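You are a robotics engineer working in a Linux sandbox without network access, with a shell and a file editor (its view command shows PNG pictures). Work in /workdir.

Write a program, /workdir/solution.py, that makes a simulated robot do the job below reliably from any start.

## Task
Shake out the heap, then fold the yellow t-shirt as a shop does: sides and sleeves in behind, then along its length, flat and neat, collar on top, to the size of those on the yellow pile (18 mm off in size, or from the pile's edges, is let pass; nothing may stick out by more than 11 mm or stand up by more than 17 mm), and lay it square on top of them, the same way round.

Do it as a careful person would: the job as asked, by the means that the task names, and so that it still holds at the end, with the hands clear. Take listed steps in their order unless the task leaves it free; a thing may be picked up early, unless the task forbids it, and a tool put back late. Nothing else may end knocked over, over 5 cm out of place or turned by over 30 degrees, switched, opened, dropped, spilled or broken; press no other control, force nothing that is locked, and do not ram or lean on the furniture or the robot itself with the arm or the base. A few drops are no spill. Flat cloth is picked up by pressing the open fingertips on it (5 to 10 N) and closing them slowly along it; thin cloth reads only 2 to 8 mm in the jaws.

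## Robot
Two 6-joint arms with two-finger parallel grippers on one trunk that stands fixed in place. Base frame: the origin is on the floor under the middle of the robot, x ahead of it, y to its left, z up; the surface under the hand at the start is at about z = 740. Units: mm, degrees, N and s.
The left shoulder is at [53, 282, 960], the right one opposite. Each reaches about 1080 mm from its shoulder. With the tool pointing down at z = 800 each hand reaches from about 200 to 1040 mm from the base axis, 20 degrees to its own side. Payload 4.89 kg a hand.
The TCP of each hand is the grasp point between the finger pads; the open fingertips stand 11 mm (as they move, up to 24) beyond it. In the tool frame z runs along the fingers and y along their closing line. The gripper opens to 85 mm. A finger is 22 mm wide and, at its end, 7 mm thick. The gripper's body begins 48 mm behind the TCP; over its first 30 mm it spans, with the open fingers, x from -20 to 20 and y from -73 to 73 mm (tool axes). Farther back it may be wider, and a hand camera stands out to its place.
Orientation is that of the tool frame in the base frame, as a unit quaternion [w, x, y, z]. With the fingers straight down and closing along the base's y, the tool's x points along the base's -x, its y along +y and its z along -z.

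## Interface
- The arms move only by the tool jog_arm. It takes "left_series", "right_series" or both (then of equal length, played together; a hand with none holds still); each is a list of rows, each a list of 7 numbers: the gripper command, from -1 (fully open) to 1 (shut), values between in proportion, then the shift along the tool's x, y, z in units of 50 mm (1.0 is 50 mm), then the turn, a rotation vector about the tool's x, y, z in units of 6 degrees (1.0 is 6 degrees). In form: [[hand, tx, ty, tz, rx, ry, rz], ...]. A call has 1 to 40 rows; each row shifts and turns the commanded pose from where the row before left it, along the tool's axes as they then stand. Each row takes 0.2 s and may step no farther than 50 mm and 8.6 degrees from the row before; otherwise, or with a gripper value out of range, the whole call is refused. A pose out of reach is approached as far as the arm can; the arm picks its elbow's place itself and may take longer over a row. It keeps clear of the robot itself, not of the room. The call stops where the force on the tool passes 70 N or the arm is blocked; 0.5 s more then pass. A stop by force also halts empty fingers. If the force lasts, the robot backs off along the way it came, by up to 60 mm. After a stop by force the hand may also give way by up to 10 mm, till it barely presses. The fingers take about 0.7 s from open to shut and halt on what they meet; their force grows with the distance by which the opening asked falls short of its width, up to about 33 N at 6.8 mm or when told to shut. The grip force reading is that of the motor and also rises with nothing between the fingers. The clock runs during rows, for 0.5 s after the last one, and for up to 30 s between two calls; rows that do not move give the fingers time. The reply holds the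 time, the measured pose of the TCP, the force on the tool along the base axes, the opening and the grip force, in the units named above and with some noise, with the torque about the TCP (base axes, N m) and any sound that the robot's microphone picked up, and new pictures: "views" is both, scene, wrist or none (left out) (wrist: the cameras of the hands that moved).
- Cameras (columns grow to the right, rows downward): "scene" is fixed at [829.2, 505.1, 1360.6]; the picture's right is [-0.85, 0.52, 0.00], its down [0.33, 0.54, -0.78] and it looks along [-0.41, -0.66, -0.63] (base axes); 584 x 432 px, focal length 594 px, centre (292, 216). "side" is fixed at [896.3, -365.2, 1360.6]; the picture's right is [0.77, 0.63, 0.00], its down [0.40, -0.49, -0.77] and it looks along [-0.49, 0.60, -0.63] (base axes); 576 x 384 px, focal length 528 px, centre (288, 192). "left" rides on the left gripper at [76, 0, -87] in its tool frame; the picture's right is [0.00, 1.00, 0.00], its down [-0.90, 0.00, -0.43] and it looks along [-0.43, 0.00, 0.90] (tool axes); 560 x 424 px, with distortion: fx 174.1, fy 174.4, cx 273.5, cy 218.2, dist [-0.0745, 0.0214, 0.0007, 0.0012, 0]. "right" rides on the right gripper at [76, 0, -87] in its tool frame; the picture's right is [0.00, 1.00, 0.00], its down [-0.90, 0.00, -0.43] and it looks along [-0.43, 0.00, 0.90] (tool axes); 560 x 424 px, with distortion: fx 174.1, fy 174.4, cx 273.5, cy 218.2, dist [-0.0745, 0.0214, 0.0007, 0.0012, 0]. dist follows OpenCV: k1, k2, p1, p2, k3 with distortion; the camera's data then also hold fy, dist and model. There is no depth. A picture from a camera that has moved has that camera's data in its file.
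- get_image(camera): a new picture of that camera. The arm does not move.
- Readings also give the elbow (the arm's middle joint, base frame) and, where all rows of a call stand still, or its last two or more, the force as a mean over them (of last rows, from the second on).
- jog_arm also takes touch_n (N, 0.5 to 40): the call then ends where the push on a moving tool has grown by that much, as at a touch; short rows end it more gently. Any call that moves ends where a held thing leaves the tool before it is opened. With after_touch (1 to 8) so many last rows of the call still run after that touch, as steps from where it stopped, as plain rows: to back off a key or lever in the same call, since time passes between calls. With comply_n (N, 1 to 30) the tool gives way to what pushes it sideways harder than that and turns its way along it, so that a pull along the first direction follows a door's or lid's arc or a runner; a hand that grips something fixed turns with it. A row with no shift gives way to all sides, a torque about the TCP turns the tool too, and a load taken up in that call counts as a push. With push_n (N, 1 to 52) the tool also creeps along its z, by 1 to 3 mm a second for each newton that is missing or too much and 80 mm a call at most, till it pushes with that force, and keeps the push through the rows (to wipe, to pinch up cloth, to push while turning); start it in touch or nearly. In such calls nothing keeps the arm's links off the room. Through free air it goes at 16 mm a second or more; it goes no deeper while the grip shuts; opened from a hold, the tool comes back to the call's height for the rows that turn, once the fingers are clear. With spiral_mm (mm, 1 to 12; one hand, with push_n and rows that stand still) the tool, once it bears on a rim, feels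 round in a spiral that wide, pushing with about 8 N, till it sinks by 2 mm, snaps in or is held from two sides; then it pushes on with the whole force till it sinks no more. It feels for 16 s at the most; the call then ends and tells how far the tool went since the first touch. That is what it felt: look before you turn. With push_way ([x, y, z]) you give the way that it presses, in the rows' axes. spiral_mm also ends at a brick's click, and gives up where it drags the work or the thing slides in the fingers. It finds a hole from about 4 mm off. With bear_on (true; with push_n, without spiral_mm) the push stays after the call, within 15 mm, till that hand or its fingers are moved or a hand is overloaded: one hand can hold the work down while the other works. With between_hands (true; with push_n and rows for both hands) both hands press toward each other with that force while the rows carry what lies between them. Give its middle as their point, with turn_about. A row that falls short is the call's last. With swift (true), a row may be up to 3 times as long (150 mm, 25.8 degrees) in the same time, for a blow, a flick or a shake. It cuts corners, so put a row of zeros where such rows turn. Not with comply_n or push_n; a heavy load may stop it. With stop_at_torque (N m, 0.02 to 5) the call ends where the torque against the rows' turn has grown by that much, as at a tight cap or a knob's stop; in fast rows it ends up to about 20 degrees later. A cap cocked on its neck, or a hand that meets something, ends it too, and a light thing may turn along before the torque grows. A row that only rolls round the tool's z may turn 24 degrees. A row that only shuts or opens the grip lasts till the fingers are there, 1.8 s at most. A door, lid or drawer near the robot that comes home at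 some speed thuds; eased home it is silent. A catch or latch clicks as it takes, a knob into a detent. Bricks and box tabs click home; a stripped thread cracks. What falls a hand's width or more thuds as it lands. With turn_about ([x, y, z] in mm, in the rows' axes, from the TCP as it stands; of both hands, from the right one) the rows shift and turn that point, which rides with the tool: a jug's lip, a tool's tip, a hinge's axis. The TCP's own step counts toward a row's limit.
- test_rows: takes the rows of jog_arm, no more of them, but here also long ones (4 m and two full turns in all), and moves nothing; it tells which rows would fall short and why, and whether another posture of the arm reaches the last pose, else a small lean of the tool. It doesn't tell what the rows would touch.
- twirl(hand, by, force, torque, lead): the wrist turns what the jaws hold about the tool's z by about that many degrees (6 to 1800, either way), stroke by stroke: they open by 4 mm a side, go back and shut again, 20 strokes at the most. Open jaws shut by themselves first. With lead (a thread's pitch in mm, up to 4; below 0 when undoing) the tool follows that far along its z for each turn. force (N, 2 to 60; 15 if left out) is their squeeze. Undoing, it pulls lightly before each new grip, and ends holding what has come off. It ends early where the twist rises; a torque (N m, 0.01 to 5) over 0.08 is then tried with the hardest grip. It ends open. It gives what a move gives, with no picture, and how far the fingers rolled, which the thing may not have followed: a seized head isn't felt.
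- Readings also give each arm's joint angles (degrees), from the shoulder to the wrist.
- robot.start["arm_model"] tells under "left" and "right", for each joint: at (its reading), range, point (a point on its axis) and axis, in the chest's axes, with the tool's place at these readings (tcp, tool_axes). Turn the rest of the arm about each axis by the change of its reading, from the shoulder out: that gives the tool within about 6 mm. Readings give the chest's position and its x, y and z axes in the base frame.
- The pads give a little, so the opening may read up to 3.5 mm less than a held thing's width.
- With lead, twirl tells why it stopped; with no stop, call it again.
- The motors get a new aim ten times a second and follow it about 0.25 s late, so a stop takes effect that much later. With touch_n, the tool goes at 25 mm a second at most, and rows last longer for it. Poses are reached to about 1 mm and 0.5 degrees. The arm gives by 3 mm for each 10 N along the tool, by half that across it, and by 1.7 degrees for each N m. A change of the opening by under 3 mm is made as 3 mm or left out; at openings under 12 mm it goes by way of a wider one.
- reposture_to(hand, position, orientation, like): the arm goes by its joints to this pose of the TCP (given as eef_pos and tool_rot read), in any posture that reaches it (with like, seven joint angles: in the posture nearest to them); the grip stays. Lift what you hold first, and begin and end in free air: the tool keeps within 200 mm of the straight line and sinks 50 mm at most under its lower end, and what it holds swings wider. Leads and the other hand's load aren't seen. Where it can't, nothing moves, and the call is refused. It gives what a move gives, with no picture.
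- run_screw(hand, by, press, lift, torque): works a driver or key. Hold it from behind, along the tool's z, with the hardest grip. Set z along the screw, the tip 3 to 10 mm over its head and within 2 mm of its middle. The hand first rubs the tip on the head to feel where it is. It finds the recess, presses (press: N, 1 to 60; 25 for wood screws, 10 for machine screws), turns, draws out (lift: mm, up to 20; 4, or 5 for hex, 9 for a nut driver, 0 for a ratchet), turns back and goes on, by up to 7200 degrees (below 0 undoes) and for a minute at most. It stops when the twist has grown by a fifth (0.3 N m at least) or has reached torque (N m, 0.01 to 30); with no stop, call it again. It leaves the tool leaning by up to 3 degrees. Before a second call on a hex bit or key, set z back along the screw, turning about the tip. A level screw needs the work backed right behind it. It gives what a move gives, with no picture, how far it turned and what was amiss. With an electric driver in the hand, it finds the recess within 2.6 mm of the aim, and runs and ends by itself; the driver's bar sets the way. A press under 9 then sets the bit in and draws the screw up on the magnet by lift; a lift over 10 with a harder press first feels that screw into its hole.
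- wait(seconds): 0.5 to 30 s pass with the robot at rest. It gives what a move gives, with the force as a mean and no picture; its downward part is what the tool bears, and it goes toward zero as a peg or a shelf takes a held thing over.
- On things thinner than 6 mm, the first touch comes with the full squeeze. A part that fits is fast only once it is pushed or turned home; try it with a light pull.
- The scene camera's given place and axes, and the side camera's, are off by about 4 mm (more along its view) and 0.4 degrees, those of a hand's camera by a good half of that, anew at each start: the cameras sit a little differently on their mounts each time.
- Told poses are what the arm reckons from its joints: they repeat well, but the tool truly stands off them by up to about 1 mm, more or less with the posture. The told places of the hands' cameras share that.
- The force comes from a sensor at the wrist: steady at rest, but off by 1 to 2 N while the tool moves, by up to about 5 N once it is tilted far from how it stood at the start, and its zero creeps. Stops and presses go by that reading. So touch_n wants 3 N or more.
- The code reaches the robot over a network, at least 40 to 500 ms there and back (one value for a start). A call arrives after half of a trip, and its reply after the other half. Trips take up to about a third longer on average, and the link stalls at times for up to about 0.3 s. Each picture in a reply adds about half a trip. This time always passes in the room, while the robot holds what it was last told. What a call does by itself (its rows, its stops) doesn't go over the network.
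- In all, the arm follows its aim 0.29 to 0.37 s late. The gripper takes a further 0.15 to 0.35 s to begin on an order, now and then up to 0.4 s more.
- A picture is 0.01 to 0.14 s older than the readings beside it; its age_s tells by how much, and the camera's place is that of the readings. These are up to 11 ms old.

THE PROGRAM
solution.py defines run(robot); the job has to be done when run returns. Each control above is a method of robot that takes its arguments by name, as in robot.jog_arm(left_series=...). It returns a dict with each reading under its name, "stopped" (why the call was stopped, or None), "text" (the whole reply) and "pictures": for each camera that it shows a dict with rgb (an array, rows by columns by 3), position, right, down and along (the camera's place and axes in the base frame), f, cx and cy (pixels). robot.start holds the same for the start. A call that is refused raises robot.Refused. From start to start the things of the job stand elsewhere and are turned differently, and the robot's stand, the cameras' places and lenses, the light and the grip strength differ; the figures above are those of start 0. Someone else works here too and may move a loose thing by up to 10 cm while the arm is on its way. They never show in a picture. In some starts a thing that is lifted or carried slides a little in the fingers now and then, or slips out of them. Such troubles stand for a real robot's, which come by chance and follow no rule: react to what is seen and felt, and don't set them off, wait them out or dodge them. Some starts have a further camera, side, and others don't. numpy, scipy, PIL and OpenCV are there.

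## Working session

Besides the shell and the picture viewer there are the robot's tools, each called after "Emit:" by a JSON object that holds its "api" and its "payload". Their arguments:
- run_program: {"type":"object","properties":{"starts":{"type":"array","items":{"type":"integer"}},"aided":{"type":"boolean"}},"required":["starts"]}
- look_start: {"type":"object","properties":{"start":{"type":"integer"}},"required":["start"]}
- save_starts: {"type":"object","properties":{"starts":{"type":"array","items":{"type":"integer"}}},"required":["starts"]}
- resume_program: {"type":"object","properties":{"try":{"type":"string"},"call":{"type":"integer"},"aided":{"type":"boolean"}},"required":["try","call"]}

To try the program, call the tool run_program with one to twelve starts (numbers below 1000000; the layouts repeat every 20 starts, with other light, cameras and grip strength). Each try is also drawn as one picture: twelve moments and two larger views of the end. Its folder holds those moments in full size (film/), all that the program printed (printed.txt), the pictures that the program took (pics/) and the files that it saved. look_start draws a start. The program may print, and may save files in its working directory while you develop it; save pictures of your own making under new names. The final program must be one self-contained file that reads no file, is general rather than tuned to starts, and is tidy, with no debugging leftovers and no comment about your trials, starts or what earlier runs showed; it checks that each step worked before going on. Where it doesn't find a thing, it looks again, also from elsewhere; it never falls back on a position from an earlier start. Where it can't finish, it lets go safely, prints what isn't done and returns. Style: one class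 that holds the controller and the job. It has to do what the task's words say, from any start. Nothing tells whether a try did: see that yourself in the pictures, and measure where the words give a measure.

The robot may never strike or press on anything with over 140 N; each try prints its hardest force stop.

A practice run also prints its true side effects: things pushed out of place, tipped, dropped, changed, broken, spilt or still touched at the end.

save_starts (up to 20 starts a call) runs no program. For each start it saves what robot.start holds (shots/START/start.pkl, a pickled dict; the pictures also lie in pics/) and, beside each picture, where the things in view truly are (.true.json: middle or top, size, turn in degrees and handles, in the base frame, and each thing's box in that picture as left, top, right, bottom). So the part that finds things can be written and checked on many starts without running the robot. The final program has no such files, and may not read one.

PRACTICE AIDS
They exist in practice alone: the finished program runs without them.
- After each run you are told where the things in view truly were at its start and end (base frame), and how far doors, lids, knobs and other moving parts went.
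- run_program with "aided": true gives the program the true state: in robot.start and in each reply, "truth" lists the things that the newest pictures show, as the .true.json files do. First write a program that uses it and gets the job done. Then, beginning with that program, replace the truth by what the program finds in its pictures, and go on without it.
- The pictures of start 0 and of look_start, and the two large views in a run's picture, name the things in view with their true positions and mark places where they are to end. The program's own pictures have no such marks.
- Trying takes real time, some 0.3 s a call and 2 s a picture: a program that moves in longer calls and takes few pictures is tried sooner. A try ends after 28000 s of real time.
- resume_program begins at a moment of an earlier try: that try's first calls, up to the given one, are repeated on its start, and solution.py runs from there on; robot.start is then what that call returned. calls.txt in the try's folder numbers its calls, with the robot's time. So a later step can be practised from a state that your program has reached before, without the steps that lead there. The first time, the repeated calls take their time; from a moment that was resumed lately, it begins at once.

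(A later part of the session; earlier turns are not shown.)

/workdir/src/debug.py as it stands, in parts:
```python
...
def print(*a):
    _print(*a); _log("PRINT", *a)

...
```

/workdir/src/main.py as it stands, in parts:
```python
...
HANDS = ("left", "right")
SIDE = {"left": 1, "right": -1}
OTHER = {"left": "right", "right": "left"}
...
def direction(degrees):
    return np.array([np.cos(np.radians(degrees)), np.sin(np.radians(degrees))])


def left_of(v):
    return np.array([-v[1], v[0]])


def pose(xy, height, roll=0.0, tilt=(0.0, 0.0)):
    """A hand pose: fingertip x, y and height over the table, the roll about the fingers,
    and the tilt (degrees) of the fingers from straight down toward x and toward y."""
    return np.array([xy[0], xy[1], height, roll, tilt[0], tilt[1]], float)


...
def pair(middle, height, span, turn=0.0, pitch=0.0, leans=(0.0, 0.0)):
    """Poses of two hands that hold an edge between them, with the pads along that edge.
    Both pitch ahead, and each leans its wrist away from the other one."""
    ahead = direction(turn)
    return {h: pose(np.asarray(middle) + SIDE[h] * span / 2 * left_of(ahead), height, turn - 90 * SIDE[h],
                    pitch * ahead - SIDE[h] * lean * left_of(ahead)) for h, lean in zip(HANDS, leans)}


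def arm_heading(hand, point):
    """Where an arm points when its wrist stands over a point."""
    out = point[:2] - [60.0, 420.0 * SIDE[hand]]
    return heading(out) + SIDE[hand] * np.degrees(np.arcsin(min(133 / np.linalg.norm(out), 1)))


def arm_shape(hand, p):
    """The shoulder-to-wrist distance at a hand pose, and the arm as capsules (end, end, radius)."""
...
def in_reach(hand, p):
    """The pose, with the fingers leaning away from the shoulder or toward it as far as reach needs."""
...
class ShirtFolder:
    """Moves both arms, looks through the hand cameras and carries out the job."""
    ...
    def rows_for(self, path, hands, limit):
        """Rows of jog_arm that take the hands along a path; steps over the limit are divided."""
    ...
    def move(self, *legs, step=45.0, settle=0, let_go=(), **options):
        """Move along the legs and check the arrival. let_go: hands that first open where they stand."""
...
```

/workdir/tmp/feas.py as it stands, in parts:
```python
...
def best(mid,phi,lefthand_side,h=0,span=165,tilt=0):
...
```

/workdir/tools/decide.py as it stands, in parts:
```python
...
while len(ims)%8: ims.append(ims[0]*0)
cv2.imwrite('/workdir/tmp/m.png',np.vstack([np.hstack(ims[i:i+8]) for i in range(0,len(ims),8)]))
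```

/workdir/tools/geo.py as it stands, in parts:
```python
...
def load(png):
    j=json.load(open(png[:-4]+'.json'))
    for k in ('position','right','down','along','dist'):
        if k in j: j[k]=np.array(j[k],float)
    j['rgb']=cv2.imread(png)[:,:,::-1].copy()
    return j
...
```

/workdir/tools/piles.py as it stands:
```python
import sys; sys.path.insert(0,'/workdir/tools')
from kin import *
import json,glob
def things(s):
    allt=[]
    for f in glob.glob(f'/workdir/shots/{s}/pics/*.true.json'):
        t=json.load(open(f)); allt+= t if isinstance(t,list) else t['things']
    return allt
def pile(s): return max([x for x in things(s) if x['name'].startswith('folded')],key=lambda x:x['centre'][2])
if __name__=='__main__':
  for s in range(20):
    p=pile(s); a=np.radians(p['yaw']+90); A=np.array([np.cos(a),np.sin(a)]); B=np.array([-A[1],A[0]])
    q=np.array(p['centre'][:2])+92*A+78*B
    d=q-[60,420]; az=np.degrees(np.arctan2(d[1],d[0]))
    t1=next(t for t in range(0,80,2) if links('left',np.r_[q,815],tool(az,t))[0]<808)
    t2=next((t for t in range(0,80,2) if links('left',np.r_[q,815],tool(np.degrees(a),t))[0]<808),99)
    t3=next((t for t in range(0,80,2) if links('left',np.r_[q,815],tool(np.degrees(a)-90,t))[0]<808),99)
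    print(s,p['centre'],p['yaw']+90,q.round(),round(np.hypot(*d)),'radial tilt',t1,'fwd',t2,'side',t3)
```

```bash
cd /workdir && sed -n 55,78p runs/022_start40/log.txt | cut -c1-420; sed -n 824,850p dev/main_v5.py; python tools/piles.py | cut -c1-60; ls runs/022_start40/pics | tail -30 | tr '\n' ' '
```

```text
[t=326 c86] < find_shirt {} {'own_corners': [[592.0, 379.0, 751.0], [771.0, 407.0, 756.0], [881.0, 56.0, 754.0], [665.0, 62.0, 751.0]], 'neck': [617.0, -40.0, 742.0], 'top_z': 775.0, 'lies_open': 0.73, 'corners': [[529.0, 410.0, 742.0], [543.0, -43.0, 742.0], [881.0, 56.0, 754.0], [768.0, 421.0, 742.0]]}
[t=326 c86] < side_errors [[86.0, 147.0, 71.0, 67.0, 64.0], [-10.0, -8.0, -5.0, 1.0, -8.0]] 
[t=326 c86] > fold_side [-1] 
[t=333 c88] < pinch None w 4.0 3.6 aim [759.0, 389.0, 4.0] [855.0, 61.0, 3.0] 
[t=343 c91] < look_at_folded {} {'own_corners': [[590.0, 382.0, 750.0], [654.0, 412.0, 758.0], [571.0, 59.0, 763.0], [661.0, 61.0, 748.0]], 'neck': [613.0, -40.0, 742.0], 'top_z': 775.0, 'lies_open': 0.51, 'corners': [[524.0, 410.0, 753.0], [539.0, -43.0, 743.0], [706.0, -34.0, 747.0], [706.0, 428.0, 744.0]]}
[t=343 c91] < side_errors [[-12.0, -11.0, -7.0, -5.0, -14.0], [-6.0, -4.0, -3.0, 1.0, -5.0]] 
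[t=343 c91] > fold_length [[0.0, 1.0]] 
[t=349 c93] < pinch None w 7.2 6.8 aim [681.0, 379.0, 6.0] [552.0, 363.0, 7.0] 
[t=359 c96] < look_at_folded {} {'own_corners': [[591.0, 13.0, 774.0], [661.0, -12.0, 762.0], [567.0, 58.0, 757.0], [661.0, 61.0, 747.0]], 'neck': [613.0, -40.0, 742.0], 'top_z': 790.0, 'lies_open': 0.26, 'corners': [[520.0, 184.0, 759.0], [539.0, -43.0, 744.0], [706.0, -34.0, 747.0], [717.0, 188.0, 761.0]]}
[t=359 c96] < measure_packet {'middle': [615.0, 73.0], 'turn': 87.87, 'length': 237.34, 'width': 197.64, 'grips': [[548.0, 189.0], [693.0, 189.0]]} 
[t=359 c96] > stack [] 
[t=369 c98] < pinch None w 6.8 8.4 aim [546.0, 154.0, 9.0] [692.0, 156.0, 8.0] 
   STOP c102 stopped in row 6 (right hand): the arm was blocked (arm near the robot's body); the commanded pose is now the measured one ["right hand out of reach, approached as far as the arm can: row 6 (row 6: the arm would meet the robot's body; short by 4.0 mm and 1.0 degrees)"] [-0.7, 1.3, 0.4] [0.0, 0.5, 1.0]
[t=384 c102] > let_go [] 
[t=390 c104] < find_shirt {} {'own_corners': [[511.0, -284.0, 811.0], [506.0, -411.0, 788.0], [472.0, -278.0, 810.0], [455.0, -373.0, 814.0]], 'neck': [552.0, -358.0, 788.0], 'top_z': 829.0, 'lies_open': 0.27, 'corners': [[307.0, -386.0, 813.0], [521.0, -441.0, 784.0], [560.0, -257.0, 786.0], [351.0, -205.0, 809.0]]}
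[t=390 c104] < find_body {'fit': 0.12, 'hem': [330.0, -595.0], 'up': [0.98, -0.21], 'face_up': False} 
[t=390 c104] > take_by_far_corners [] 
[t=399 c107] > let_go [] 
[t=405 c109] < find_shirt {} {'own_corners': [[511.0, -284.0, 811.0], [506.0, -411.0, 788.0], [472.0, -278.0, 810.0], [455.0, -373.0, 814.0]], 'neck': [552.0, -358.0, 788.0], 'top_z': 829.0, 'lies_open': 0.27, 'corners': [[307.0, -386.0, 813.0], [521.0, -441.0, 784.0], [560.0, -257.0, 786.0], [351.0, -205.0, 809.0]]}
[t=405 c109] < find_body {'fit': 0.13, 'hem': [319.0, -593.0], 'up': [0.98, -0.21], 'face_up': False} 
[t=405 c109] > take_by_far_corners [] 
   STOP c111 stopped in row 8 (right hand): the force on the tool passed its limit at 70 N (the readings are from after the stop); the commanded pose is now the measured one [] [0.0, -0.3, -0.1] [-0.9, 0.5, -0.6]
[t=415 c112] > let_go [] 
[t=421 c114] < find_shirt {} {'own_corners': [[511.0, -284.0, 811.0], [506.0, -411.0, 788.0], [472.0, -278.0, 810.0], [455.0, -373.0, 814.0]], 'neck': [552.0, -358.0, 788.0], 'top_z': 829.0, 'lies_open': 0.27, 'corners': [[307.0, -385.0, 813.0], [521.0, -441.0, 784.0], [560.0, -257.0, 786.0], [351.0, -205.0, 808.0]]}
    def stack(self, packet):
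        """Take the folded shirt by its fold, let it hang and lay it on the pile, collar on top."""
        ahead = direction(packet.turn)
        self.pinch_end(packet.grips, ahead, [packet.turn - 90 * SIDE[h] for h in HANDS], 36, tilt=6)
        span = self.span()
        held = (self.aim["left"] + self.aim["right"])[:2] / 2
        off_middle = (held - packet.middle) @ left_of(ahead)
        hanging = held - 100 * ahead
        lift = ((held - 10 * ahead, 55, 1), (held - 90 * ahead, 185, 1), (hanging, 290, 1),
                ((hanging + [600, 60]) / 2, 310, 0.5), ((600, 60), 310, 0))
        self.move(*self.roomy(([pair(place, up, span, share * packet.turn, 0, (12 + share * lean,) * 2)
                                for place, up, share in lift] for lean in (0, 6, 13, 20)), 22), step=35)
        pile, way = self.pile, direction(self.pile.turn)
        end = 14 - packet.length / 2
        steps = ((225, 300, 0.6), (212, 255, 0.6), (160, 203, 0.6), (50, 98, 0.8), (0, 60, 1), (-25, 90, 1), (-28, 150, 0.5))
        legs = self.roomy(([pair(pile.middle + (end + max(along, -back)) * way + off_middle * left_of(way), up,
                                 span + 20 * (along < 0), pile.turn, share * pitch, leans) for along, up, share in steps]
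                           for pitch, leans, back in ((22, (15, 10), 28), (15, (25, 10), 28), (10, (30, 5), 12), (0, (30, 0), 0))), 25)
        self.move(legs[0], step=40, settle=2)
        self.move(*legs[1:5], step=25)
        self.release(HANDS, *legs[5:], step=25)

    # ---- the job ----

    def let_go(self):
        """Put down what is still held, on the clear part of the table, and raise the open hands."""
        self.take_up_poses()
0 [453.0, -319.0, 775.0] -12.0 [ 559. -262.] 845 radial tilt
1 [464.0, -292.0, 775.0] -24.0 [ 580. -258.] 854 radial tilt
2 [607.0, -213.0, 775.0] -20.0 [ 720. -171.] 886 radial tilt
3 [592.0, -295.0, 775.0] -21.0 [ 706. -255.] 934 radial tilt
4 [564.0, -412.0, 775.0] 7.0 [ 646. -323.] 946 radial tilt 1
5 [536.0, -289.0, 775.0] 10.0 [ 613. -196.] 828 radial tilt 
6 [562.0, -319.0, 775.0] 21.0 [ 620. -213.] 845 radial tilt 
7 [487.0, -304.0, 775.0] -15.0 [ 596. -252.] 860 radial tilt
8 [561.0, -363.0, 775.0] 25.0 [ 611. -253.] 870 radial tilt 
9 [512.0, -320.0, 775.0] -12.0 [ 618. -263.] 882 radial tilt
10 [588.0, -332.0, 775.0] 20.0 [ 648. -227.] 874 radial tilt
11 [436.0, -336.0, 775.0] 16.0 [ 503. -236.] 791 radial tilt
12 [509.0, -353.0, 775.0] 13.0 [ 581. -256.] 854 radial tilt
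13 [562.0, -200.0, 775.0] -8.0 [ 664. -136.] 821 radial tilt
14 [555.0, -209.0, 775.0] -23.0 [ 670. -173.] 851 radial til
15 [457.0, -290.0, 775.0] 2.0 [ 546. -209.] 795 radial tilt 
16 [598.0, -388.0, 775.0] -12.0 [ 704. -331.] 989 radial til
17 [465.0, -268.0, 775.0] 7.0 [ 547. -179.] 772 radial tilt 
18 [517.0, -237.0, 775.0] 10.0 [ 594. -144.] 777 radial tilt
19 [618.0, -325.0, 775.0] -12.0 [ 724. -268.] 956 radial til
116_right.json 116_right.png 122_left.json 122_left.png 122_right.json 122_right.png 128_left.json 128_left.png 128_right.json 128_right.png 137_left.json 137_left.png 137_right.json 137_right.png 143_left.json 143_left.png 143_right.json 143_right.png 149_left.json 149_left.png 149_right.json 149_right.png 154_left.json 154_left.png 154_right.json 154_right.png 160_left.json 160_left.png 160_right.json 160_right.png 
```

View /workdir/runs/022_start40/film.png

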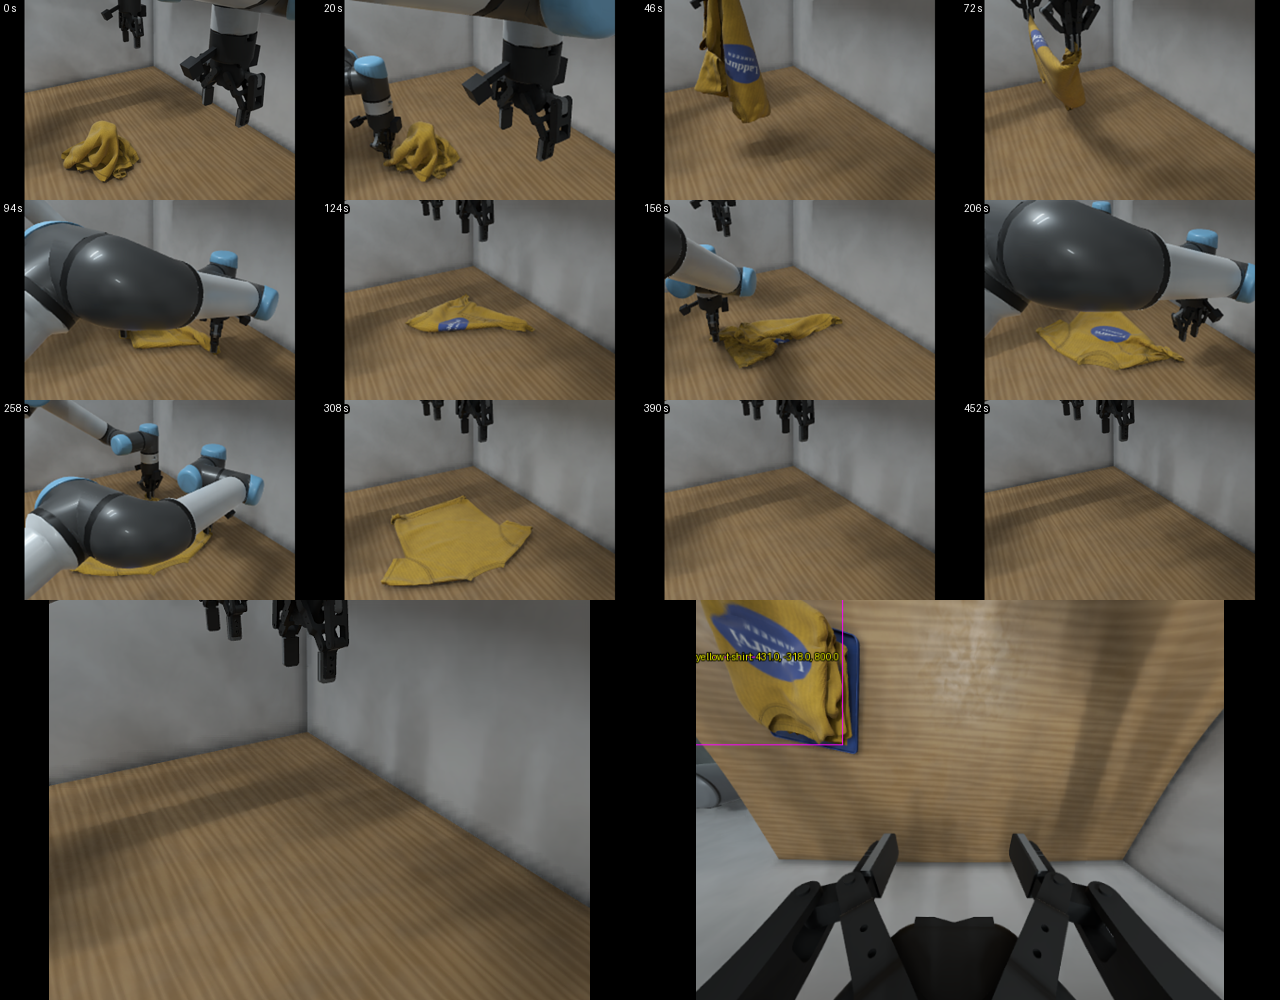

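```bash
cd /workdir && grep -ln "test_rows" dev/*.py runs/*/solution.py | head; grep -h -i "would\|test_rows" runs/00*/printed.txt runs/01[0-3]*/printed.txt | head -10 | cut -c1-600; python - <<'EOF'
import pickle
S=pickle.load(open('/workdir/shots/0/start.pkl','rb'))
print(S.keys()); print(S['arm_model']['right'])
EOF
```

```text
dev/e10.py
runs/013_start0/solution.py
runs/013_start1/solution.py
runs/013_start2/solution.py
left hand out of reach, approached as far as the arm can: row 2 (row 2: the arm would meet the other arm;
left hand out of reach, approached as far as the arm can: row 2 (row 2: the arm would meet the other arm;
left hand out of reach, approached as far as the arm can: row 1 (row 1: the arm would meet the other arm
left hand out of reach, approached as far as the arm can: row 1 (row 1: the arm would meet the other arm
left hand out of reach, approached as far as the arm can: row 1 (row 1: the arm would meet the other arm
left hand out of reach, approached as far as the arm can: row 1 (row 1: the arm would meet the other arm
left hand out of reach, approached as far as the arm can: row 1 (row 1: the arm would meet the other a
left hand out of reach, approached as far as the arm can: row 1 (row 1: the arm would meet the other a
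left hand out of reach, approached as far as the arm can: row 1 (row 1: the arm would meet the other a
left hand out of reach, approached as far as the arm can: row 1 (row 1: the arm would meet the other a
dict_keys(['stopped', 'text', 't', 'left_eef_pos', 'left_tool_rot', 'left_wrist_force', 'left_ft_torque', 'left_width', 'left_finger_force', 'left_joint angles', 'left_elbow', 'right_eef_pos', 'right_tool_rot', 'right_wrist_force', 'right_ft_torque', 'right_width', 'right_finger_force', 'right_joint angles', 'right_elbow', 'chest position', 'chest axes', 'pictures', 'arm_model'])
{'at': [12.26, 14.08, 0.0, 93.85, 107.97, 89.98, 12.22], 'range': [[-170.0, 170.0], [-95.0, 112.0], [0.0, 0.0], [2.0, 164.0], [-66.0, 273.0], [-170.0, 170.0], [-175.0, 175.0]], 'point': [[60.0, -420.0, 0.0], [30.7, -285.1, 0.0], [30.7, -285.1, 0.0], [159.6, -391.2, 412.2], [524.0, -312.0, 291.5], [497.1, -187.9, 291.5], [594.8, -166.6, 191.6]], 'axis': [[0.0, 0.0, 1.0], [-0.2123, 0.9772, 0.0], [0.0, 0.0, 0.0], [-0.2123, 0.9772, 0.0], [0.2123, -0.9772, 0.0], [-0.9772, -0.2123, -0.0007], [0.0006, 0.0005, -1.0]], 'slides': [False, False, False, False, False, False, False], 'tcp': [594.9, -166.5, 49.6], 'tool_axes': [[-1.0, -0.0008, -0.0006], [-0.0008, 1.0, 0.0005], [0.0006, 0.0005, -1.0]]}
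```

```bash
cd /workdir && grep -n "test_rows" -B12 -A10 dev/e10.py | head -80; head -c 2500 runs/013_start0/printed.txt
```

```text
10-        paths = {}
11-        for h in HANDS:
12-            q = c + [rng.normal() * 80, SGN[h] * rng.uniform(-40, 80), rng.normal() * 80]
13-            q[2] = max(q[2], 770)
14-            tilt = abs(rng.normal()) * 25
15-            a = rng.uniform(0, 2 * np.pi)
16-            S = about([np.cos(a), np.sin(a), 0], tilt) @ tool(0, 0, rng.uniform(-110, 110))
17-            p, R = b.pos(h), b.ori(h)
18-            w = Rot.from_matrix(R.T @ S).as_rotvec()
19-            g = 1.0 if i % 2 else -1.0
20-            paths[h] = [(p + (q - p) * a, R @ Rot.from_rotvec(w * a).as_matrix(), g) for a in np.r_[np.linspace(0.08, 0.4, 5), np.linspace(0.43, 1, 35)]]
21-        try:
22:            r = robot.test_rows(**{h + "_series": b.rows(h, p) for h, p in paths.items()})
23-        except robot.Refused as e:
24-            print("refused", e); continue
25-        if i < 4: print({k: v for k, v in r.items()})
26-        out.append((paths, r["text"]))
27-        if time.time() - t0 > 400: break
28-    pickle.dump(out, open("tests.pkl", "wb"))
29-    print(len(out), time.time() - t0)
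{'stopped': None, 'text': 'right hand would fall short: row 36 (row 36: the arm would meet the other arm; short by 6.0 mm and 2.0 degrees; another posture of the arm reaches the last pose)', 'right hand would fall short': 'row 36 (row 36: the arm would meet the other arm; short by 6.0 mm and 2.0 degrees; another posture of the arm reaches the last pose)', 'truth': [{'name': 'yellow t-shirt', 'centre': [477.0, 110.0, 775.0], 'corners': [[368.0, 178.0, 744.0], [449.0, 10.0, 746.0], [574.0, 45.0, 750.0], [515.0, 195.0, 750.0]], 'top_z': 868.0, 'own_corners': [[396.0, 115.0, 742.0], [472.0, 133.0, 741.0], [494.0, 12.0, 741.0], [416.0, 183.0, 744.0]], 'lies_open': 0.17, 'neck': [568.0, 57.0, 741.0]}, {'name': 'folded yellow t-shirt', 'centre': [453.0, -319.0, 775.0], 'size': [215.0, 244.0, 21.0], 'yaw': -102.0, 'tilt': 0, 'foot_top_z': [765.0, 785.0]}, {'name': 'folded yellow t-shirt', 'centre': [462.0, -322.0, 754.0], 'size': [215.0, 244.0, 21.0], 'yaw': -104.0, 'tilt': 0, 'foot_top_z': [742.0, 766.0]}, {'name': 't-shirt tray', 'centre': [458.0, -317.0, 746.0], 'size': [240.0, 265.0, 13.0], 'yaw': -103.0, 'tilt': 0, 'foot_top_z': [740.0, 753.0]}], 'pictures': {}}
{'stopped': None, 'text': 'every row is in reach', 'every row is in reach': '', 'truth': [{'name': 'yellow t-shirt', 'centre': [477.0, 110.0, 775.0], 'corners': [[368.0, 178.0, 744.0], [449.0, 10.0, 746.0], [574.0, 45.0, 750.0], [515.0, 195.0, 750.0]], 'top_z': 868.0, 'own_corners': [[396.0, 115.0, 742.0], [472.0, 133.0, 741.0], [494.0, 12.0, 741.0], [416.0, 183.0, 744.0]], 'lies_open': 0.17, 'neck': [568.0, 57.0, 741.0]}, {'name': 'folded yellow t-shirt', 'centre': [453.0, -319.0, 775.0], 'size': [215.0, 244.0, 21.0], 'yaw': -102.0, 'tilt': 0, 'foot_top_z': [765.0, 785.0]}, {'name': 'folded yellow t-shirt', 'centre':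 [462.0, -322.0, 754.0], 'size': [215.0, 244.0, 21.0], 'yaw': -104.0, 'tilt': 0, 'foot_top_z': [742.0, 766.0]}, {'name': 't-shirt tray', 'centre': [458.0, -317.0, 746.0], 'size': [240.0, 265.0, 13.0], 'yaw': -103.0, 'tilt': 0, 'foot_top_z': [740.0, 753.0]}], 'pictures': {}}
{'stopped': None, 'text': 'every row is in reach', 'every row is in reach': '', 'truth': [{'name': 'yellow t-shirt', 'centre': [477.0, 110.0, 775.0], 'corners': [[368.0, 178.0, 744.0], [449.0, 10.0, 746.0], [574.0, 45.0, 750.0], [515.0, 195.0, 750.0]], 'top_z': 868.0, 'own_corners': [[396.0, 115.0, 742.0], [472.0, 133.0, 741.0], [494.0, 12.0, 741.0], [416.0, 183.0, 744.0]], 'lies_open': 0.17, 'neck': [568.0, 57.0, 741.
```

```bash
cd /workdir && cat > dev/e14.py <<'EOF'


import pickle, time
def run(robot):
    f = ShirtFolder(robot)
    rng = np.random.default_rng(int(abs(robot.start['left_eef_pos'][0]) * 10))
    U = rng.uniform
    out = []; t0 = time.time()
    def test(kind, hands, first, last):
        lead = [{h: in_reach(h, f.aim[h] + s * (first[h] - f.aim[h])) for h in hands} for s in np.linspace(0.1, 1, 10)]
        path = lead + [{h: in_reach(h, first[h] + s * (last[h] - first[h])) for h in hands} for s in np.linspace(0, 1, 31)[1:]]
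        series = f.rows_for(path, hands, 100)
        try:
            r = robot.test_rows(**{h + "_series": rows for h, rows in series.items()})
            out.append((kind, [{**f.aim, **p} for p in path], r["text"]))
        except robot.Refused as e:
            print("refused", e)
    for hand in HANDS:
        f.move({hand: pose((600, 100 * SIDE[hand]), 300), OTHER[hand]: pose((600, 480 if hand == "right" else -600), 300)})
        for i in range(40):
            turn = U(-25, 25); y = U(-480, -250) if hand == "right" else U(-330, -100)
            tilt = U(0, 30) * direction(turn) - SIDE[hand] * U(0, 15 if hand == "right" else 30) * left_of(direction(turn)); up = U(50, 160)
            test("stack", [hand], {hand: pose((450, y), up, turn - 90 * SIDE[hand], tilt)}, {hand: pose((150, y), up, turn - 90 * SIDE[hand], tilt)})
        for i in range(25):
            tilt = (U(0, 25) * -SIDE[hand], U(-55, 55)); x = U(480, 620) if hand == "right" else U(400, 750); roll = U(-12, 12)
            test("cross", [hand], {hand: pose((x, -200 * SIDE[hand]), 28, roll, tilt)}, {hand: pose((x, -620 * SIDE[hand]), 28, roll, tilt)})
        for i in range(20):
            y = U(-100, 500) if hand == "left" else U(-100, 400); tilt = (U(-10, 50), U(-15, 15)); roll = U(-12, 12) - 90 * SIDE[hand]; up = U(5, 100) if i % 2 else U(300, 600)
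            test("near", [hand], {hand: pose((560, y), up, roll, tilt)}, {hand: pose((160, y), up, roll, tilt)})
        pickle.dump(out, open("tests.pkl", "wb"))
    f.move({h: pose((630, 185 + 140 * SIDE[h]), 370) for h in HANDS})
    for i in range(60):
        if i % 2:
            y = U(-80, 480); turn = U(-10, 10); t = U(-55, 55); lean = U(0, 25); c = np.array([U(590, 660), y]); a = direction(turn)
            mk = lambda span: {h: pose(c + SIDE[h] * span / 2 * a, 28, turn, t * left_of(a) - SIDE[h] * lean * a) for h in HANDS}
            test("length", HANDS, mk(300), mk(60))
        else:
            c = np.array([U(590, 660), U(150, 350)]); up = U(60, 300); span = U(450, 530); s = rng.choice([-1, 1]); leans = (U(0, 20), U(0, 20))
            test("thold", HANDS, pair(c, up, span, s * 30, 0, leans), pair(c, up, span, s * 120, 0, leans))
        if time.time() - t0 > 700: break
    pickle.dump(out, open("tests.pkl", "wb"))
    print(len(out), time.time() - t0)
EOF
cat src/main.py dev/e14.py > solution.py
```

```text
(no output)
```

Emit:
{"api": "run_program", "payload": {"starts": [0,1,2]}}

```text
start 0: the program ran to its end; ended at 26 s after 233 calls; force stops 0; side effects: none; picture: runs/023_start0/film.png
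truly, at the start (base frame, mm): yellow t-shirt middle [477.0, 110.0, 775.0], its own corners (two of the hem, then the upper outer ends) [[396.0, 115.0, 742.0], [472.0, 133.0, 741.0], [494.0, 12.0, 741.0], [416.0, 183.0, 744.0]], the middle of its top edge [568.0, 57.0, 741.0], 17% lying open; folded yellow t-shirt middle [453.0, -319.0, 775.0], turned -102.0 degrees; folded yellow t-shirt middle [462.0, -322.0, 754.0], turned -104.0 degrees; t-shirt tray middle [458.0, -317.0, 746.0], turned -103.0 degrees
truly, at the end (base frame, mm): yellow t-shirt middle [477.0, 110.0, 775.0], its own corners (two of the hem, then the upper outer ends) [[396.0, 115.0, 742.0], [472.0, 133.0, 741.0], [494.0, 12.0, 741.0], [416.0, 183.0, 744.0]], the middle of its top edge [568.0, 57.0, 741.0], 17% lying open
230 75.31221604347229

start 1: the program ran to its end; ended at 31 s after 233 calls; force stops 0; side effects: none; picture: runs/023_start1/film.png
truly, at the start (base frame, mm): yellow t-shirt middle [477.0, 60.0, 775.0], its own corners (two of the hem, then the upper outer ends) [[396.0, 65.0, 742.0], [472.0, 83.0, 741.0], [494.0, -38.0, 741.0], [416.0, 133.0, 744.0]], the middle of its top edge [568.0, 7.0, 741.0], 17% lying open; folded yellow t-shirt middle [464.0, -292.0, 775.0], turned -114.0 degrees; folded yellow t-shirt middle [474.0, -288.0, 754.0], turned -116.0 degrees; t-shirt tray middle [470.0, -292.0, 746.0], turned -115.0 degrees
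truly, at the end (base frame, mm): yellow t-shirt middle [477.0, 60.0, 775.0], its own corners (two of the hem, then the upper outer ends) [[396.0, 65.0, 742.0], [472.0, 83.0, 741.0], [494.0, -38.0, 741.0], [416.0, 133.0, 744.0]], the middle of its top edge [568.0, 7.0, 741.0], 17% lying open
230 75.79276180267334

start 2: the program ran to its end; ended at 118 s after 233 calls; force stops 0; side effects: none; picture: runs/023_start2/film.png
truly, at the start (base frame, mm): yellow t-shirt middle [609.0, 140.0, 775.0], its own corners (two of the hem, then the upper outer ends) [[690.0, 135.0, 742.0], [614.0, 117.0, 741.0], [592.0, 238.0, 741.0], [670.0, 67.0, 744.0]], the middle of its top edge [518.0, 193.0, 741.0], 17% lying open; folded yellow t-shirt middle [607.0, -213.0, 775.0], turned -110.0 degrees; folded yellow t-shirt middle [617.0, -211.0, 754.0], turned -112.0 degrees; t-shirt tray middle [613.0, -212.0, 746.0], turned -111.0 degrees
truly, at the end (base frame, mm): yellow t-shirt middle [609.0, 140.0, 775.0], its own corners (two of the hem, then the upper outer ends) [[690.0, 135.0, 742.0], [614.0, 117.0, 741.0], [592.0, 238.0, 741.0], [670.0, 67.0, 744.0]], the middle of its top edge [518.0, 193.0, 741.0], 17% lying open; folded yellow t-shirt middle [607.0, -213.0, 775.0], turned -110.0 degrees
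230 114.06072783470154
```

```bash
cd /workdir && cat > tmp/calib.py <<'EOF'
import sys,glob,pickle,re,collections; sys.path.insert(0,'/workdir/tools'); sys.path.insert(0,'/workdir/src')
from main import *
np.set_printoptions(suppress=True,linewidth=200)
T=[t for f in glob.glob('runs/023_*/tests.pkl') for t in pickle.load(open(f,'rb'))]
R=[]
for kind,path,text in T:
    m=re.findall(r"(left|right) hand would fall short: rows? (\d+).*?\(row \d+: ([^;)]*)",text)
    m=sorted(m,key=lambda x:int(x[1]))
    R.append((kind,path,(m[0][0],int(m[0][1])-1,m[0][2]) if m else None))
if __name__=='__main__':
    print(collections.Counter((k,m and (m[0],m[2])) for k,p,m in R))
    for kind in ('stack','cross','near'):
      for hand in HANDS:
        print('##',kind,hand); n=0
        for k,p,m in R:
            if k==kind and m and m[0]==hand and 'body' in m[2] and n<10:
                n+=1; q=p[m[1]][hand]; C=arm_shape(hand,q)[1]
                print(m[1],q.round(),'elbow',C[0][0].round(),'ue',C[3][1].round(),'w1',C[1][0].round(),'w2',C[2][0].round(),'w3',C[2][1].round())
EOF
python tmp/calib.py
```

```text
Counter({('stack', ('right', "the arm would meet the robot's body")): 105, ('cross', ('left', 'joint 3 at its end (1 is at the shoulder')): 75, ('cross', ('right', 'joint 3 at its end (1 is at the shoulder')): 75, ('length', None): 73, ('stack', ('left', 'the arm would meet the other arm')): 68, ('stack', None): 64, ('near', None): 44, ('near', ('right', 'the arm would meet the other arm')): 30, ('near', ('left', "the arm would meet the robot's body")): 29, ('thold', ('left', 'the arm would meet the other arm')): 29, ('thold', ('right', 'joint 3 at its end (1 is at the shoulder')): 28, ('thold', None): 26, ('length', ('left', 'the arm would meet the other arm')): 15, ('near',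 ('right', "the arm would meet the robot's body")): 12, ('thold', ('right', 'the arm would meet the other arm')): 7, ('stack', ('left', "the arm would meet the robot's body")): 3, ('near', ('left', "the arm can't take that pose from this posture")): 3, ('near', ('left', 'joint 6 at its end (1 is at the shoulder')): 2, ('length', ('right', 'the arm would meet the other arm')): 2})
## stack left
33 [ 210. -184.   53.  -77.   16.  -12.] elbow [ 139.  224. 1329.] ue [  10.  173. 1329.] w1 [ 220.    5. 1014.] w2 [ 102.  -42. 1014.] w3 [ 138. -131. 1043.]
32 [ 220. -154.   53.  -77.   15.    2.] elbow [ 137.  227. 1331.] ue [   9.  176. 1331.] w1 [ 230.  -22. 1042.] w2 [ 113.  -69. 1042.] w3 [ 150. -162. 1050.]
33 [ 210. -133.   58. -102.   18.   -8.] elbow [ 129.  253. 1345.] ue [   1.  200. 1345.] w1 [ 210.   40. 1025.] w2 [  93.   -8. 1025.] w3 [ 129.  -98. 1049.]
## stack right
33 [ 210. -399.   78.   59.  -20.    1.] elbow [-124. -318. 1329.] ue [ -57. -197. 1329.] w1 [ 156. -467. 1099.] w2 [ 218. -356. 1099.] w3 [ 301. -402. 1068.]
36 [ 180. -480.   53.    9.  -14.   28.] elbow [  30. -301. 1367.] ue [ 164. -268. 1367.] w1 [  99. -550. 1071.] w2 [ 222. -519. 1071.] w3 [ 243. -602. 1021.]
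26 [ 280. -322.  154.   99.   21.    9.] elbow [-205.  -88.  972.] ue [-97.  -2. 972.] w1 [  24. -365. 1128.] w2 [ 123. -286. 1128.] w3 [ 185. -364. 1139.]
30 [ 240. -449.   99.   60.   -8.    4.] elbow [-119. -207. 1282.] ue [ -13. -119. 1282.] w1 [ 115. -476. 1117.] w2 [ 212. -394. 1117.] w3 [ 276. -470. 1102.]
23 [ 310. -417.  146.   84.   14.    4.] elbow [-167. -142. 1188.] ue [ -60.  -55. 1188.] w1 [  83. -439. 1133.] w2 [ 182. -359. 1133.] w3 [ 245. -436. 1143.]
29 [ 250. -399.  132.   70.    1.   -7.] elbow [-243. -266. 1215.] ue [-180. -143. 1215.] w1 [ 101. -434. 1130.] w2 [ 158. -321. 1130.] w3 [ 247. -366. 1136.]
29 [ 250. -376.  112.   83.   -3.   -0.] elbow [-212. -284. 1256.] ue [-151. -160. 1256.] w1 [ 120. -443. 1123.] w2 [ 177. -330. 1123.] w3 [ 266. -374. 1118.]
35 [ 190. -298.  100.  101.   -7.   -7.] elbow [-211. -453. 1286.] ue [-228. -316. 1286.] w1 [ 139. -404. 1116.] w2 [ 123. -278. 1116.] w3 [ 222. -266. 1102.]
27 [ 270. -350.  143.   95.    9.    2.] elbow [-264. -247. 1173.] ue [-200. -125. 1173.] w1 [  83. -425. 1135.] w2 [ 142. -313. 1135.] w3 [ 230. -360. 1146.]
35 [ 190. -420.   70.   66.  -26.    5.] elbow [ -80. -314. 1347.] ue [   4. -204. 1347.] w1 [ 158. -487. 1088.] w2 [ 235. -386. 1088.] w3 [ 308. -441. 1047.]
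## cross left
## cross right
## near left
27 [320. 446. 445. -90.  28.   8.] elbow [ -47.   56. 1151.] ue [  86.   17. 1151.] w1 [  47.  353. 1389.] w2 [ 169.  318. 1389.] w3 [ 196.  410. 1418.]
32 [253. -44.  27. -91.  22.  15.] elbow [ 142.  238. 1335.] ue [  16.  181. 1335.] w1 [ 228.   32. 1013.] w2 [ 112.  -20. 1013.] w3 [ 153. -111. 1005.]
39 [160. -50. 381. -92.  39. -15.] elbow [  47.  499. 1377.] ue [ -89.  476. 1377.] w1 [ 104.  124. 1277.] w2 [ -21.  103. 1277.] w3 [  -6.   13. 1319.]
33 [240. -67.  16. -84.  12.  -5.] elbow [ 154.  265. 1345.] ue [  36.  194. 1345.] w1 [242. 108. 996.] w2 [133.  42. 996.] w3 [ 184.  -41. 1015.]
31 [267. -95.  13. -99.  32.   8.] elbow [ 146.  193. 1309.] ue [  17.  144. 1309.] w1 [210.   8. 969.] w2 [ 91. -37. 969.] w3 [ 127. -131.  976.]
36 [ 200.  199.   42. -100.   -5.    5.] elbow [  11.  449. 1381.] ue [ -58.  329. 1381.] w1 [ 199.  333. 1057.] w2 [ 135.  223. 1057.] w3 [ 221.  173. 1046.]
37 [187. 466.  56. -86. -31.   2.] elbow [ -20.  357. 1373.] ue [  65.  249. 1373.] w1 [ 174.  502. 1065.] w2 [ 253.  402. 1065.] w3 [ 324.  458. 1023.]
36 [200. 333.   7. -98. -12.  29.] elbow [  96.  406. 1383.] ue [  47.  277. 1383.] w1 [ 214.  355. 1013.] w2 [ 169.  237. 1013.] w3 [255. 204. 973.]
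37 [187. 440.  18. -93. -36.   7.] elbow [  73.  426. 1385.] ue [ 133.  302. 1385.] w1 [ 210.  485. 1022.] w2 [ 265.  371. 1022.] w3 [343. 408. 971.]
31 [267. 365.  15. -96.  -8.   6.] elbow [  14.  410. 1382.] ue [  43.  275. 1382.] w1 [ 179.  439. 1028.] w2 [ 206.  315. 1028.] w3 [ 303.  335. 1017.]
## near right
38 [173.  83. 490.  92.  45.  -7.] elbow [  63. -391. 1384.] ue [ -74. -376. 1384.] w1 [ 102.   -3. 1421.] w2 [ -25.   12. 1421.] w3 [ -13.  111. 1417.]
39 [160.  47. 536.  96.  22.  11.] elbow [  36. -492. 1378.] ue [ -95. -448. 1378.] w1 [ 150. -132. 1486.] w2 [  29.  -92. 1486.] w3 [  59.   -2. 1517.]
35 [213. -86.  41.  99.  10.  13.] elbow [  95. -389. 1382.] ue [   4. -286. 1382.] w1 [ 182. -304. 1010.] w2 [  98. -209. 1010.] w3 [ 170. -145. 1037.]
35 [213.   9.  42.  95.   4.   8.] elbow [ 123. -337. 1372.] ue [  13. -254. 1372.] w1 [ 234. -182. 1030.] w2 [ 133. -105. 1030.] w3 [ 193.  -26. 1045.]
33 [240.  51. 545.  95.  43.  -9.] elbow [  62. -412. 1385.] ue [ -71. -375. 1385.] w1 [ 157.  -42. 1473.] w2 [  35.   -8. 1473.] w3 [  61.   88. 1479.]
32 [253. 194.  76.  88.  47.  13.] elbow [ 124. -157. 1287.] ue [ -10. -124. 1287.] w1 [163.  26. 943.] w2 [ 40.  57. 943.] w3 [ 61. 142. 991.]
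35 [213. 102.  46.  91.   6.  11.] elbow [ 142. -283. 1354.] ue [  23. -212. 1354.] w1 [ 245.  -98. 1024.] w2 [ 136.  -33. 1024.] w3 [ 186.   51. 1046.]
37 [187.  25. 359.  81.  47.   2.] elbow [  52. -470. 1382.] ue [ -84. -448. 1382.] w1 [ 104. -101. 1261.] w2 [ -21.  -81. 1261.] w3 [  -6.   16. 1282.]
30 [280. -11.  10.  82.  39.  12.] elbow [ 193. -188. 1290.] ue [  74. -120. 1290.] w1 [ 181. -197.  899.] w2 [  71. -134.  899.] w3 [114. -60. 952.]
35 [213. 131.  33.  79.  15.  -7.] elbow [ 139. -219. 1326.] ue [  10. -169. 1326.] w1 [ 227.   21. 1030.] w2 [ 109.   68. 1030.] w3 [ 145.  161. 1029.]
```

```bash
cd /workdir && cat > tmp/calib2.py <<'EOF'
import sys; sys.path.insert(0,'/workdir/tmp')
from calib import *
sh=np.linspace(0,1,12)[:,None]
def pts(C,idx): return np.concatenate([C[i][0]+sh*(C[i][1]-C[i][0]) for i in idx]),np.repeat([C[i][2] for i in idx],12)
def seg(P,a,b):
    a,b=np.array(a,float),np.array(b,float); t=np.clip((P-a)@(b-a)/((b-a)@(b-a)),0,1); return np.linalg.norm(P-a-t[:,None]*(b-a),axis=1)
def feats(hand,q):
    s,C=arm_shape(hand,q); W,r=pts(C,[1,2,5,6,7,8]); A,ra=pts(C,[0,3,4]); base=np.array([60,420*SIDE[hand],960.])
    return np.array([s,(seg(W,base,C[3][0])-r).min(),(seg(W,C[3][0],C[3][1])-r).min(),(np.hypot(W[:,0],W[:,1])-r).min(),(np.hypot(A[:,0],A[:,1])-ra).min(),(seg(W,(0,-300,900),(0,300,900))-r).min()])
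if __name__=='__main__':
  print('stretch, wrist-shoulder, wrist-upper, wrist-axis, arm-axis, wrist-bar')
  ok=[];bad=[]
  for k,p,m in R:
    if k not in('stack','cross','near'): continue
    hand=[h for h in HANDS if abs(p[0][h]-p[-1][h]).max()>1][0]
    n=m[1] if m else 40
    for i in range(9,n): ok.append(np.r_[feats(hand,p[i][hand]),arm_shape(hand,p[i][hand])[1][3][1][2]])
    if m and 'body' in m[2]: bad.append((k,hand,feats(hand,p[n][hand]),arm_shape(hand,p[n][hand])[1][2][0][2]))
  ok=np.array(ok); print('ok min',ok.min(0).round(),'1%',np.percentile(ok,1,axis=0).round())
  for b in bad[::3]: print(b[0],b[1],b[2].round(),round(b[3]))
  o=ok[np.argsort(ok[:,4])[:15]]; print(o.round())
EOF
python tmp/calib2.py
```

```text
stretch, wrist-shoulder, wrist-upper, wrist-axis, arm-axis, wrist-bar
ok min [152.  61.  86. -39. -28.  23. 959.] 1% [175.  94.  98.  17.  45.  75. 992.]
stack left [448. 406. 317.  68. 107. 111.] 1014
near left [436. 394. 311. -32. 120. 232.] 1277
near left [191. 149. 133. 219. 246. 136.] 1057
near left [175. 133. 120. 414. 264. 212.] 1022
stack right [175.  85.  90. 375. 139. 185.] 1099
stack right [175.  83.  87. 405.  53. 222.] 1117
stack right [175.  85.  88. 332. 154. 194.] 1123
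stack right [175.  83.  94. 410. 138. 188.] 1088
stack right [175.  86.  90. 467. 134. 227.] 1095
stack right [175.  89.  90. 280. 225. 148.] 1117
stack right [175.  88.  88. 453. 123. 237.] 1095
stack right [175.  84.  84. 317. 178. 185.] 1123
stack right [175.  73.  78. 463. 106. 221.] 1106
stack right [198.  20.  18. 278. -62. 192.] 1130
stack right [175.  84.  89. 277. 231. 111.] 1088
stack right [175.  80.  89. 379. 138. 179.] 1098
near right [606. 527. 350.  10. 158. 402.] 1486
near left [617. 503. 350.  33. 197. 439.] 1533
near left [144. 102.  90. 290. 224. 146.] 1049
stack right [182.  11. -11. 333. 279. 214.] 1118
stack right [175.  85.  99. 463. 144. 212.] 1090
stack right [175.  85.  85. 416.  26. 246.] 1123
stack right [175.  74.  76. 370. -25. 233.] 1134
stack right [175.  76.  92. 298. 223. 136.] 1100
stack right [175.  94. 110. 374. 168. 179.] 1081
stack right [175.  95. 106. 396. 169. 183.] 1075
stack right [175.  86.  87. 441. 157. 215.] 1083
stack right [175.  79.  83. 317. 170. 183.] 1126
stack right [175.  75.  79. 341. 139. 183.] 1121
stack right [175.  84.  84. 313. 117. 227.] 1134
near right [175. 133. 120. 161. 220. 105.] 1010
near right [458. 416. 322.  27.  58.  17.] 943
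near left [543. 501. 347.  -1. 159. 409.] 1424
near left [175. 116. 119. 364. 205. 181.] 1052
near left [409. 328. 297. -35. 125. 167.] 1242
near left [175. 133. 120. 275. 227. 155.] 1042
stack right [185.  86.  86. 338. 113. 224.] 1139
stack right [175.  87.  91. 409. 153. 189.] 1081
stack right [175.  84.  84. 388. 104. 210.] 1108
stack right [184.  16.  15. 299.   5. 193.] 1122
stack right [175.  82.  82. 375.  18. 236.] 1130
stack right [175.  81.  88. 293. 224. 135.] 1103
stack right [175.  86.  88. 311. 206. 163.] 1112
stack right [179.  30.  30. 333.  -6. 209.] 1132
stack right [175.  76.  76. 366. -33. 236.] 1134
stack right [175.  82.  89. 346. 152. 182.] 1113
stack right [190.  21.  17. 298. 111. 201.] 1123
stack right [175.  65.  81. 433.  82. 196.] 1107
near right [441. 396. 314. -33. 103. 213.] 1261
near right [332. 290. 248.  11. 103.  18.] 949
[[ 465.  313.  301.  262.  -28.  440. 1156.]
 [ 420.  268.  264.  325.  -27.  412. 1181.]
 [ 185.  108.  109.  396.  -13.  256. 1208.]
 [ 201.   87.   91.  398.  -12.  249. 1210.]
 [ 182.   92.   92.  400.   -7.  254. 1214.]
 [ 175.   90.   91.  373.   -7.  243. 1195.]
 [ 175.   92.   92.  371.   -6.  242. 1192.]
 [ 175.   96.   96.  388.   -5.  248. 1216.]
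 [ 175.   90.   90.  384.    3.  248. 1218.]
 [ 789.  747.  350.  371.    4.  243. 1134.]
 [ 187.  121.  121.  401.    4.  262. 1232.]
 [ 204.   99.  102.  403.    5.  256. 1231.]
 [ 183.  106.  106.  405.    8.  260. 1238.]
 [ 175.  101.  102.  377.    9.  246. 1213.]
 [ 791.  749.  350.  377.   10.  256. 1129.]]
```

```bash
cd /workdir && cat > tmp/calib3.py <<'EOF'
import sys; sys.path.insert(0,'/workdir/tmp')
from calib import *
def closest(poses):
    S={h:arm_shape(h,poses[h])[1] for h in HANDS}; sh=np.linspace(0,1,12)[:,None]; best=(1e9,)
    for i,(a,b,r) in enumerate(S['left']):
        for j,(c,d,s) in enumerate(S['right']):
            D=np.linalg.norm((a+sh*(b-a))[:,None]-(c+sh*(d-c)),axis=2).min()-r-s
            if D<best[0]: best=(round(D),i,j)
    return best
for kind in ('length','thold','stack','near'):
    F=[(closest(p[m[1]]),m[1]) for k,p,m in R if k==kind and m and 'other' in m[2]]
    print(kind,'fail',sorted(F,reverse=True)[:25])
    O=[closest(p[-1]) for k,p,m in R if k==kind and not m]
    print(kind,'ok',sorted(O)[:14])
def far(h,q):
    s,C=arm_shape(h,q); a=direction(arm_heading(h,C[2][1])); return round((C[1][0][:2]-[60,420*SIDE[h]])@a),round(s),round(C[1][0][2]-960)
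print(sorted([far(m[0],p[m[1]][m[0]])+(round(p[m[1]][m[0]][0]),) for k,p,m in R if k=='stack' and m and 'body' in m[2]],reverse=True)[:40])
EOF
python tmp/calib3.py
```

```text
length fail [((36, 4, 5), 9), ((28, 3, 5), 9), ((19, 2, 5), 28), ((18, 4, 5), 9), ((14, 8, 6), 32), ((14, 3, 5), 8), ((9, 3, 2), 6), ((6, 3, 1), 8), ((2, 3, 2), 9), ((0, 3, 2), 9), ((-1, 3, 2), 8), ((-5, 3, 2), 9), ((-8, 3, 2), 8), ((-13, 8, 6), 34), ((-15, 3, 2), 8), ((-24, 3, 2), 8), ((-28, 8, 6), 38)]
length ok [(-80, 1, 5), (-80, 2, 2), (-75, 2, 2), (-75, 2, 5), (-71, 2, 5), (-69, 2, 5), (-64, 2, 2), (-64, 2, 5), (-56, 2, 5), (-55, 1, 5), (-51, 2, 2), (-50, 8, 6), (-50, 8, 6), (-50, 8, 6)]
thold fail [((41, 4, 5), 23), ((39, 4, 5), 25), ((34, 4, 5), 24), ((33, 4, 2), 27), ((31, 4, 5), 23), ((30, 4, 5), 23), ((23, 8, 4), 39), ((23, 0, 5), 30), ((21, 4, 5), 23), ((20, 4, 5), 24), ((20, 4, 5), 24), ((19, 4, 5), 26), ((19, 4, 5), 25), ((19, 4, 5), 24), ((18, 8, 4), 38), ((18, 4, 5), 25), ((15, 4, 5), 23), ((13, 4, 5), 28), ((13, 4, 5), 27), ((11, 8, 4), 39), ((11, 4, 5), 28), ((11, 4, 5), 26), ((10, 8, 4), 39), ((10, 4, 5), 25), ((10, 3, 2), 32)]
thold ok [(-103, 4, 5), (-102, 4, 5), (-101, 4, 1), (-99, 4, 1), (-87, 4, 0), (-87, 4, 1), (-79, 4, 0), (-78, 0, 5), (-67, 4, 1), (-57, 3, 0), (-57, 4, 5), (-43, 4, 5), (0, 5, 4), (2, 5, 4)]
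stack fail [((46, 7, 3), 33), ((45, 5, 3), 33), ((39, 5, 3), 31), ((37, 7, 3), 38), ((37, 7, 3), 31), ((37, 5, 3), 34), ((37, 5, 3), 32), ((36, 7, 3), 38), ((35, 5, 3), 31), ((35, 5, 3), 27), ((34, 5, 3), 28), ((33, 7, 3), 29), ((32, 5, 3), 33), ((31, 5, 3), 30), ((29, 7, 3), 26), ((29, 5, 3), 26), ((27, 5, 3), 28), ((27, 5, 3), 22), ((27, 2, 3), 29), ((26, 7, 3), 32), ((26, 7, 3), 30), ((26, 5, 3), 28), ((24, 7, 3), 31), ((24, 7, 3), 30), ((24, 7, 3), 29)]
stack ok [(43, 7, 3), (46, 7, 3), (54, 7, 3), (57, 7, 3), (60, 6, 3), (62, 7, 3), (63, 6, 3), (65, 7, 3), (66, 7, 3), (67, 7, 3), (69, 5, 3), (69, 6, 3), (70, 7, 3), (71, 7, 3)]
near fail [((52, 4, 5), 34), ((50, 4, 5), 31), ((44, 4, 5), 33), ((33, 4, 7), 31), ((30, 4, 5), 34), ((29, 4, 7), 30), ((29, 4, 1), 24), ((29, 3, 5), 24), ((29, 3, 5), 19), ((29, 3, 2), 24), ((28, 3, 7), 28), ((26, 4, 5), 19), ((26, 3, 5), 23), ((26, 3, 5), 18), ((24, 4, 5), 20), ((24, 4, 5), 16), ((23, 4, 5), 25), ((23, 3, 2), 23), ((22, 4, 2), 24), ((22, 3, 2), 23), ((22, 3, 2), 20), ((22, 3, 2), 19), ((21, 3, 5), 23), ((20, 3, 1), 28), ((19, 3, 5), 34)]
near ok [(48, 3, 5), (56, 3, 5), (80, 4, 5), (84, 3, 5), (95, 3, 5), (124, 3, 5), (130, 3, 5), (153, 5, 4), (158, 6, 3), (172, 3, 5), (175, 7, 3), (177, 3, 5), (182, 4, 5), (189, 3, 7)]
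[(474, 481, 82, 220), (444, 448, 54, 210), (408, 413, 65, 210), (150, 175, 89, 210), (148, 175, 93, 210), (146, 175, 98, 200), (135, 175, 111, 180), (132, 175, 115, 200), (132, 175, 115, 190), (128, 175, 119, 200), (126, 175, 121, 200), (126, 175, 121, 190), (125, 175, 123, 200), (120, 175, 128, 150), (120, 170, 121, 170), (119, 175, 128, 190), (118, 175, 130, 180), (116, 175, 131, 220), (115, 174, 131, 170), (112, 174, 132, 170), (111, 175, 135, 250), (111, 175, 135, 210), (110, 175, 137, 170), (108, 175, 138, 200), (107, 175, 139, 240), (107, 175, 139, 210), (106, 175, 140, 170), (105, 175, 140, 200), (101, 175, 143, 180), (96, 175, 146, 210), (95, 175, 148, 250), (95, 175, 147, 220), (95, 175, 147, 180), (93, 175, 149, 250), (90, 175, 150, 250), (88, 175, 152, 220), (85, 175, 153, 220), (85, 175, 153, 190), (85, 146, 119, 160), (84, 175, 154, 200)]
```

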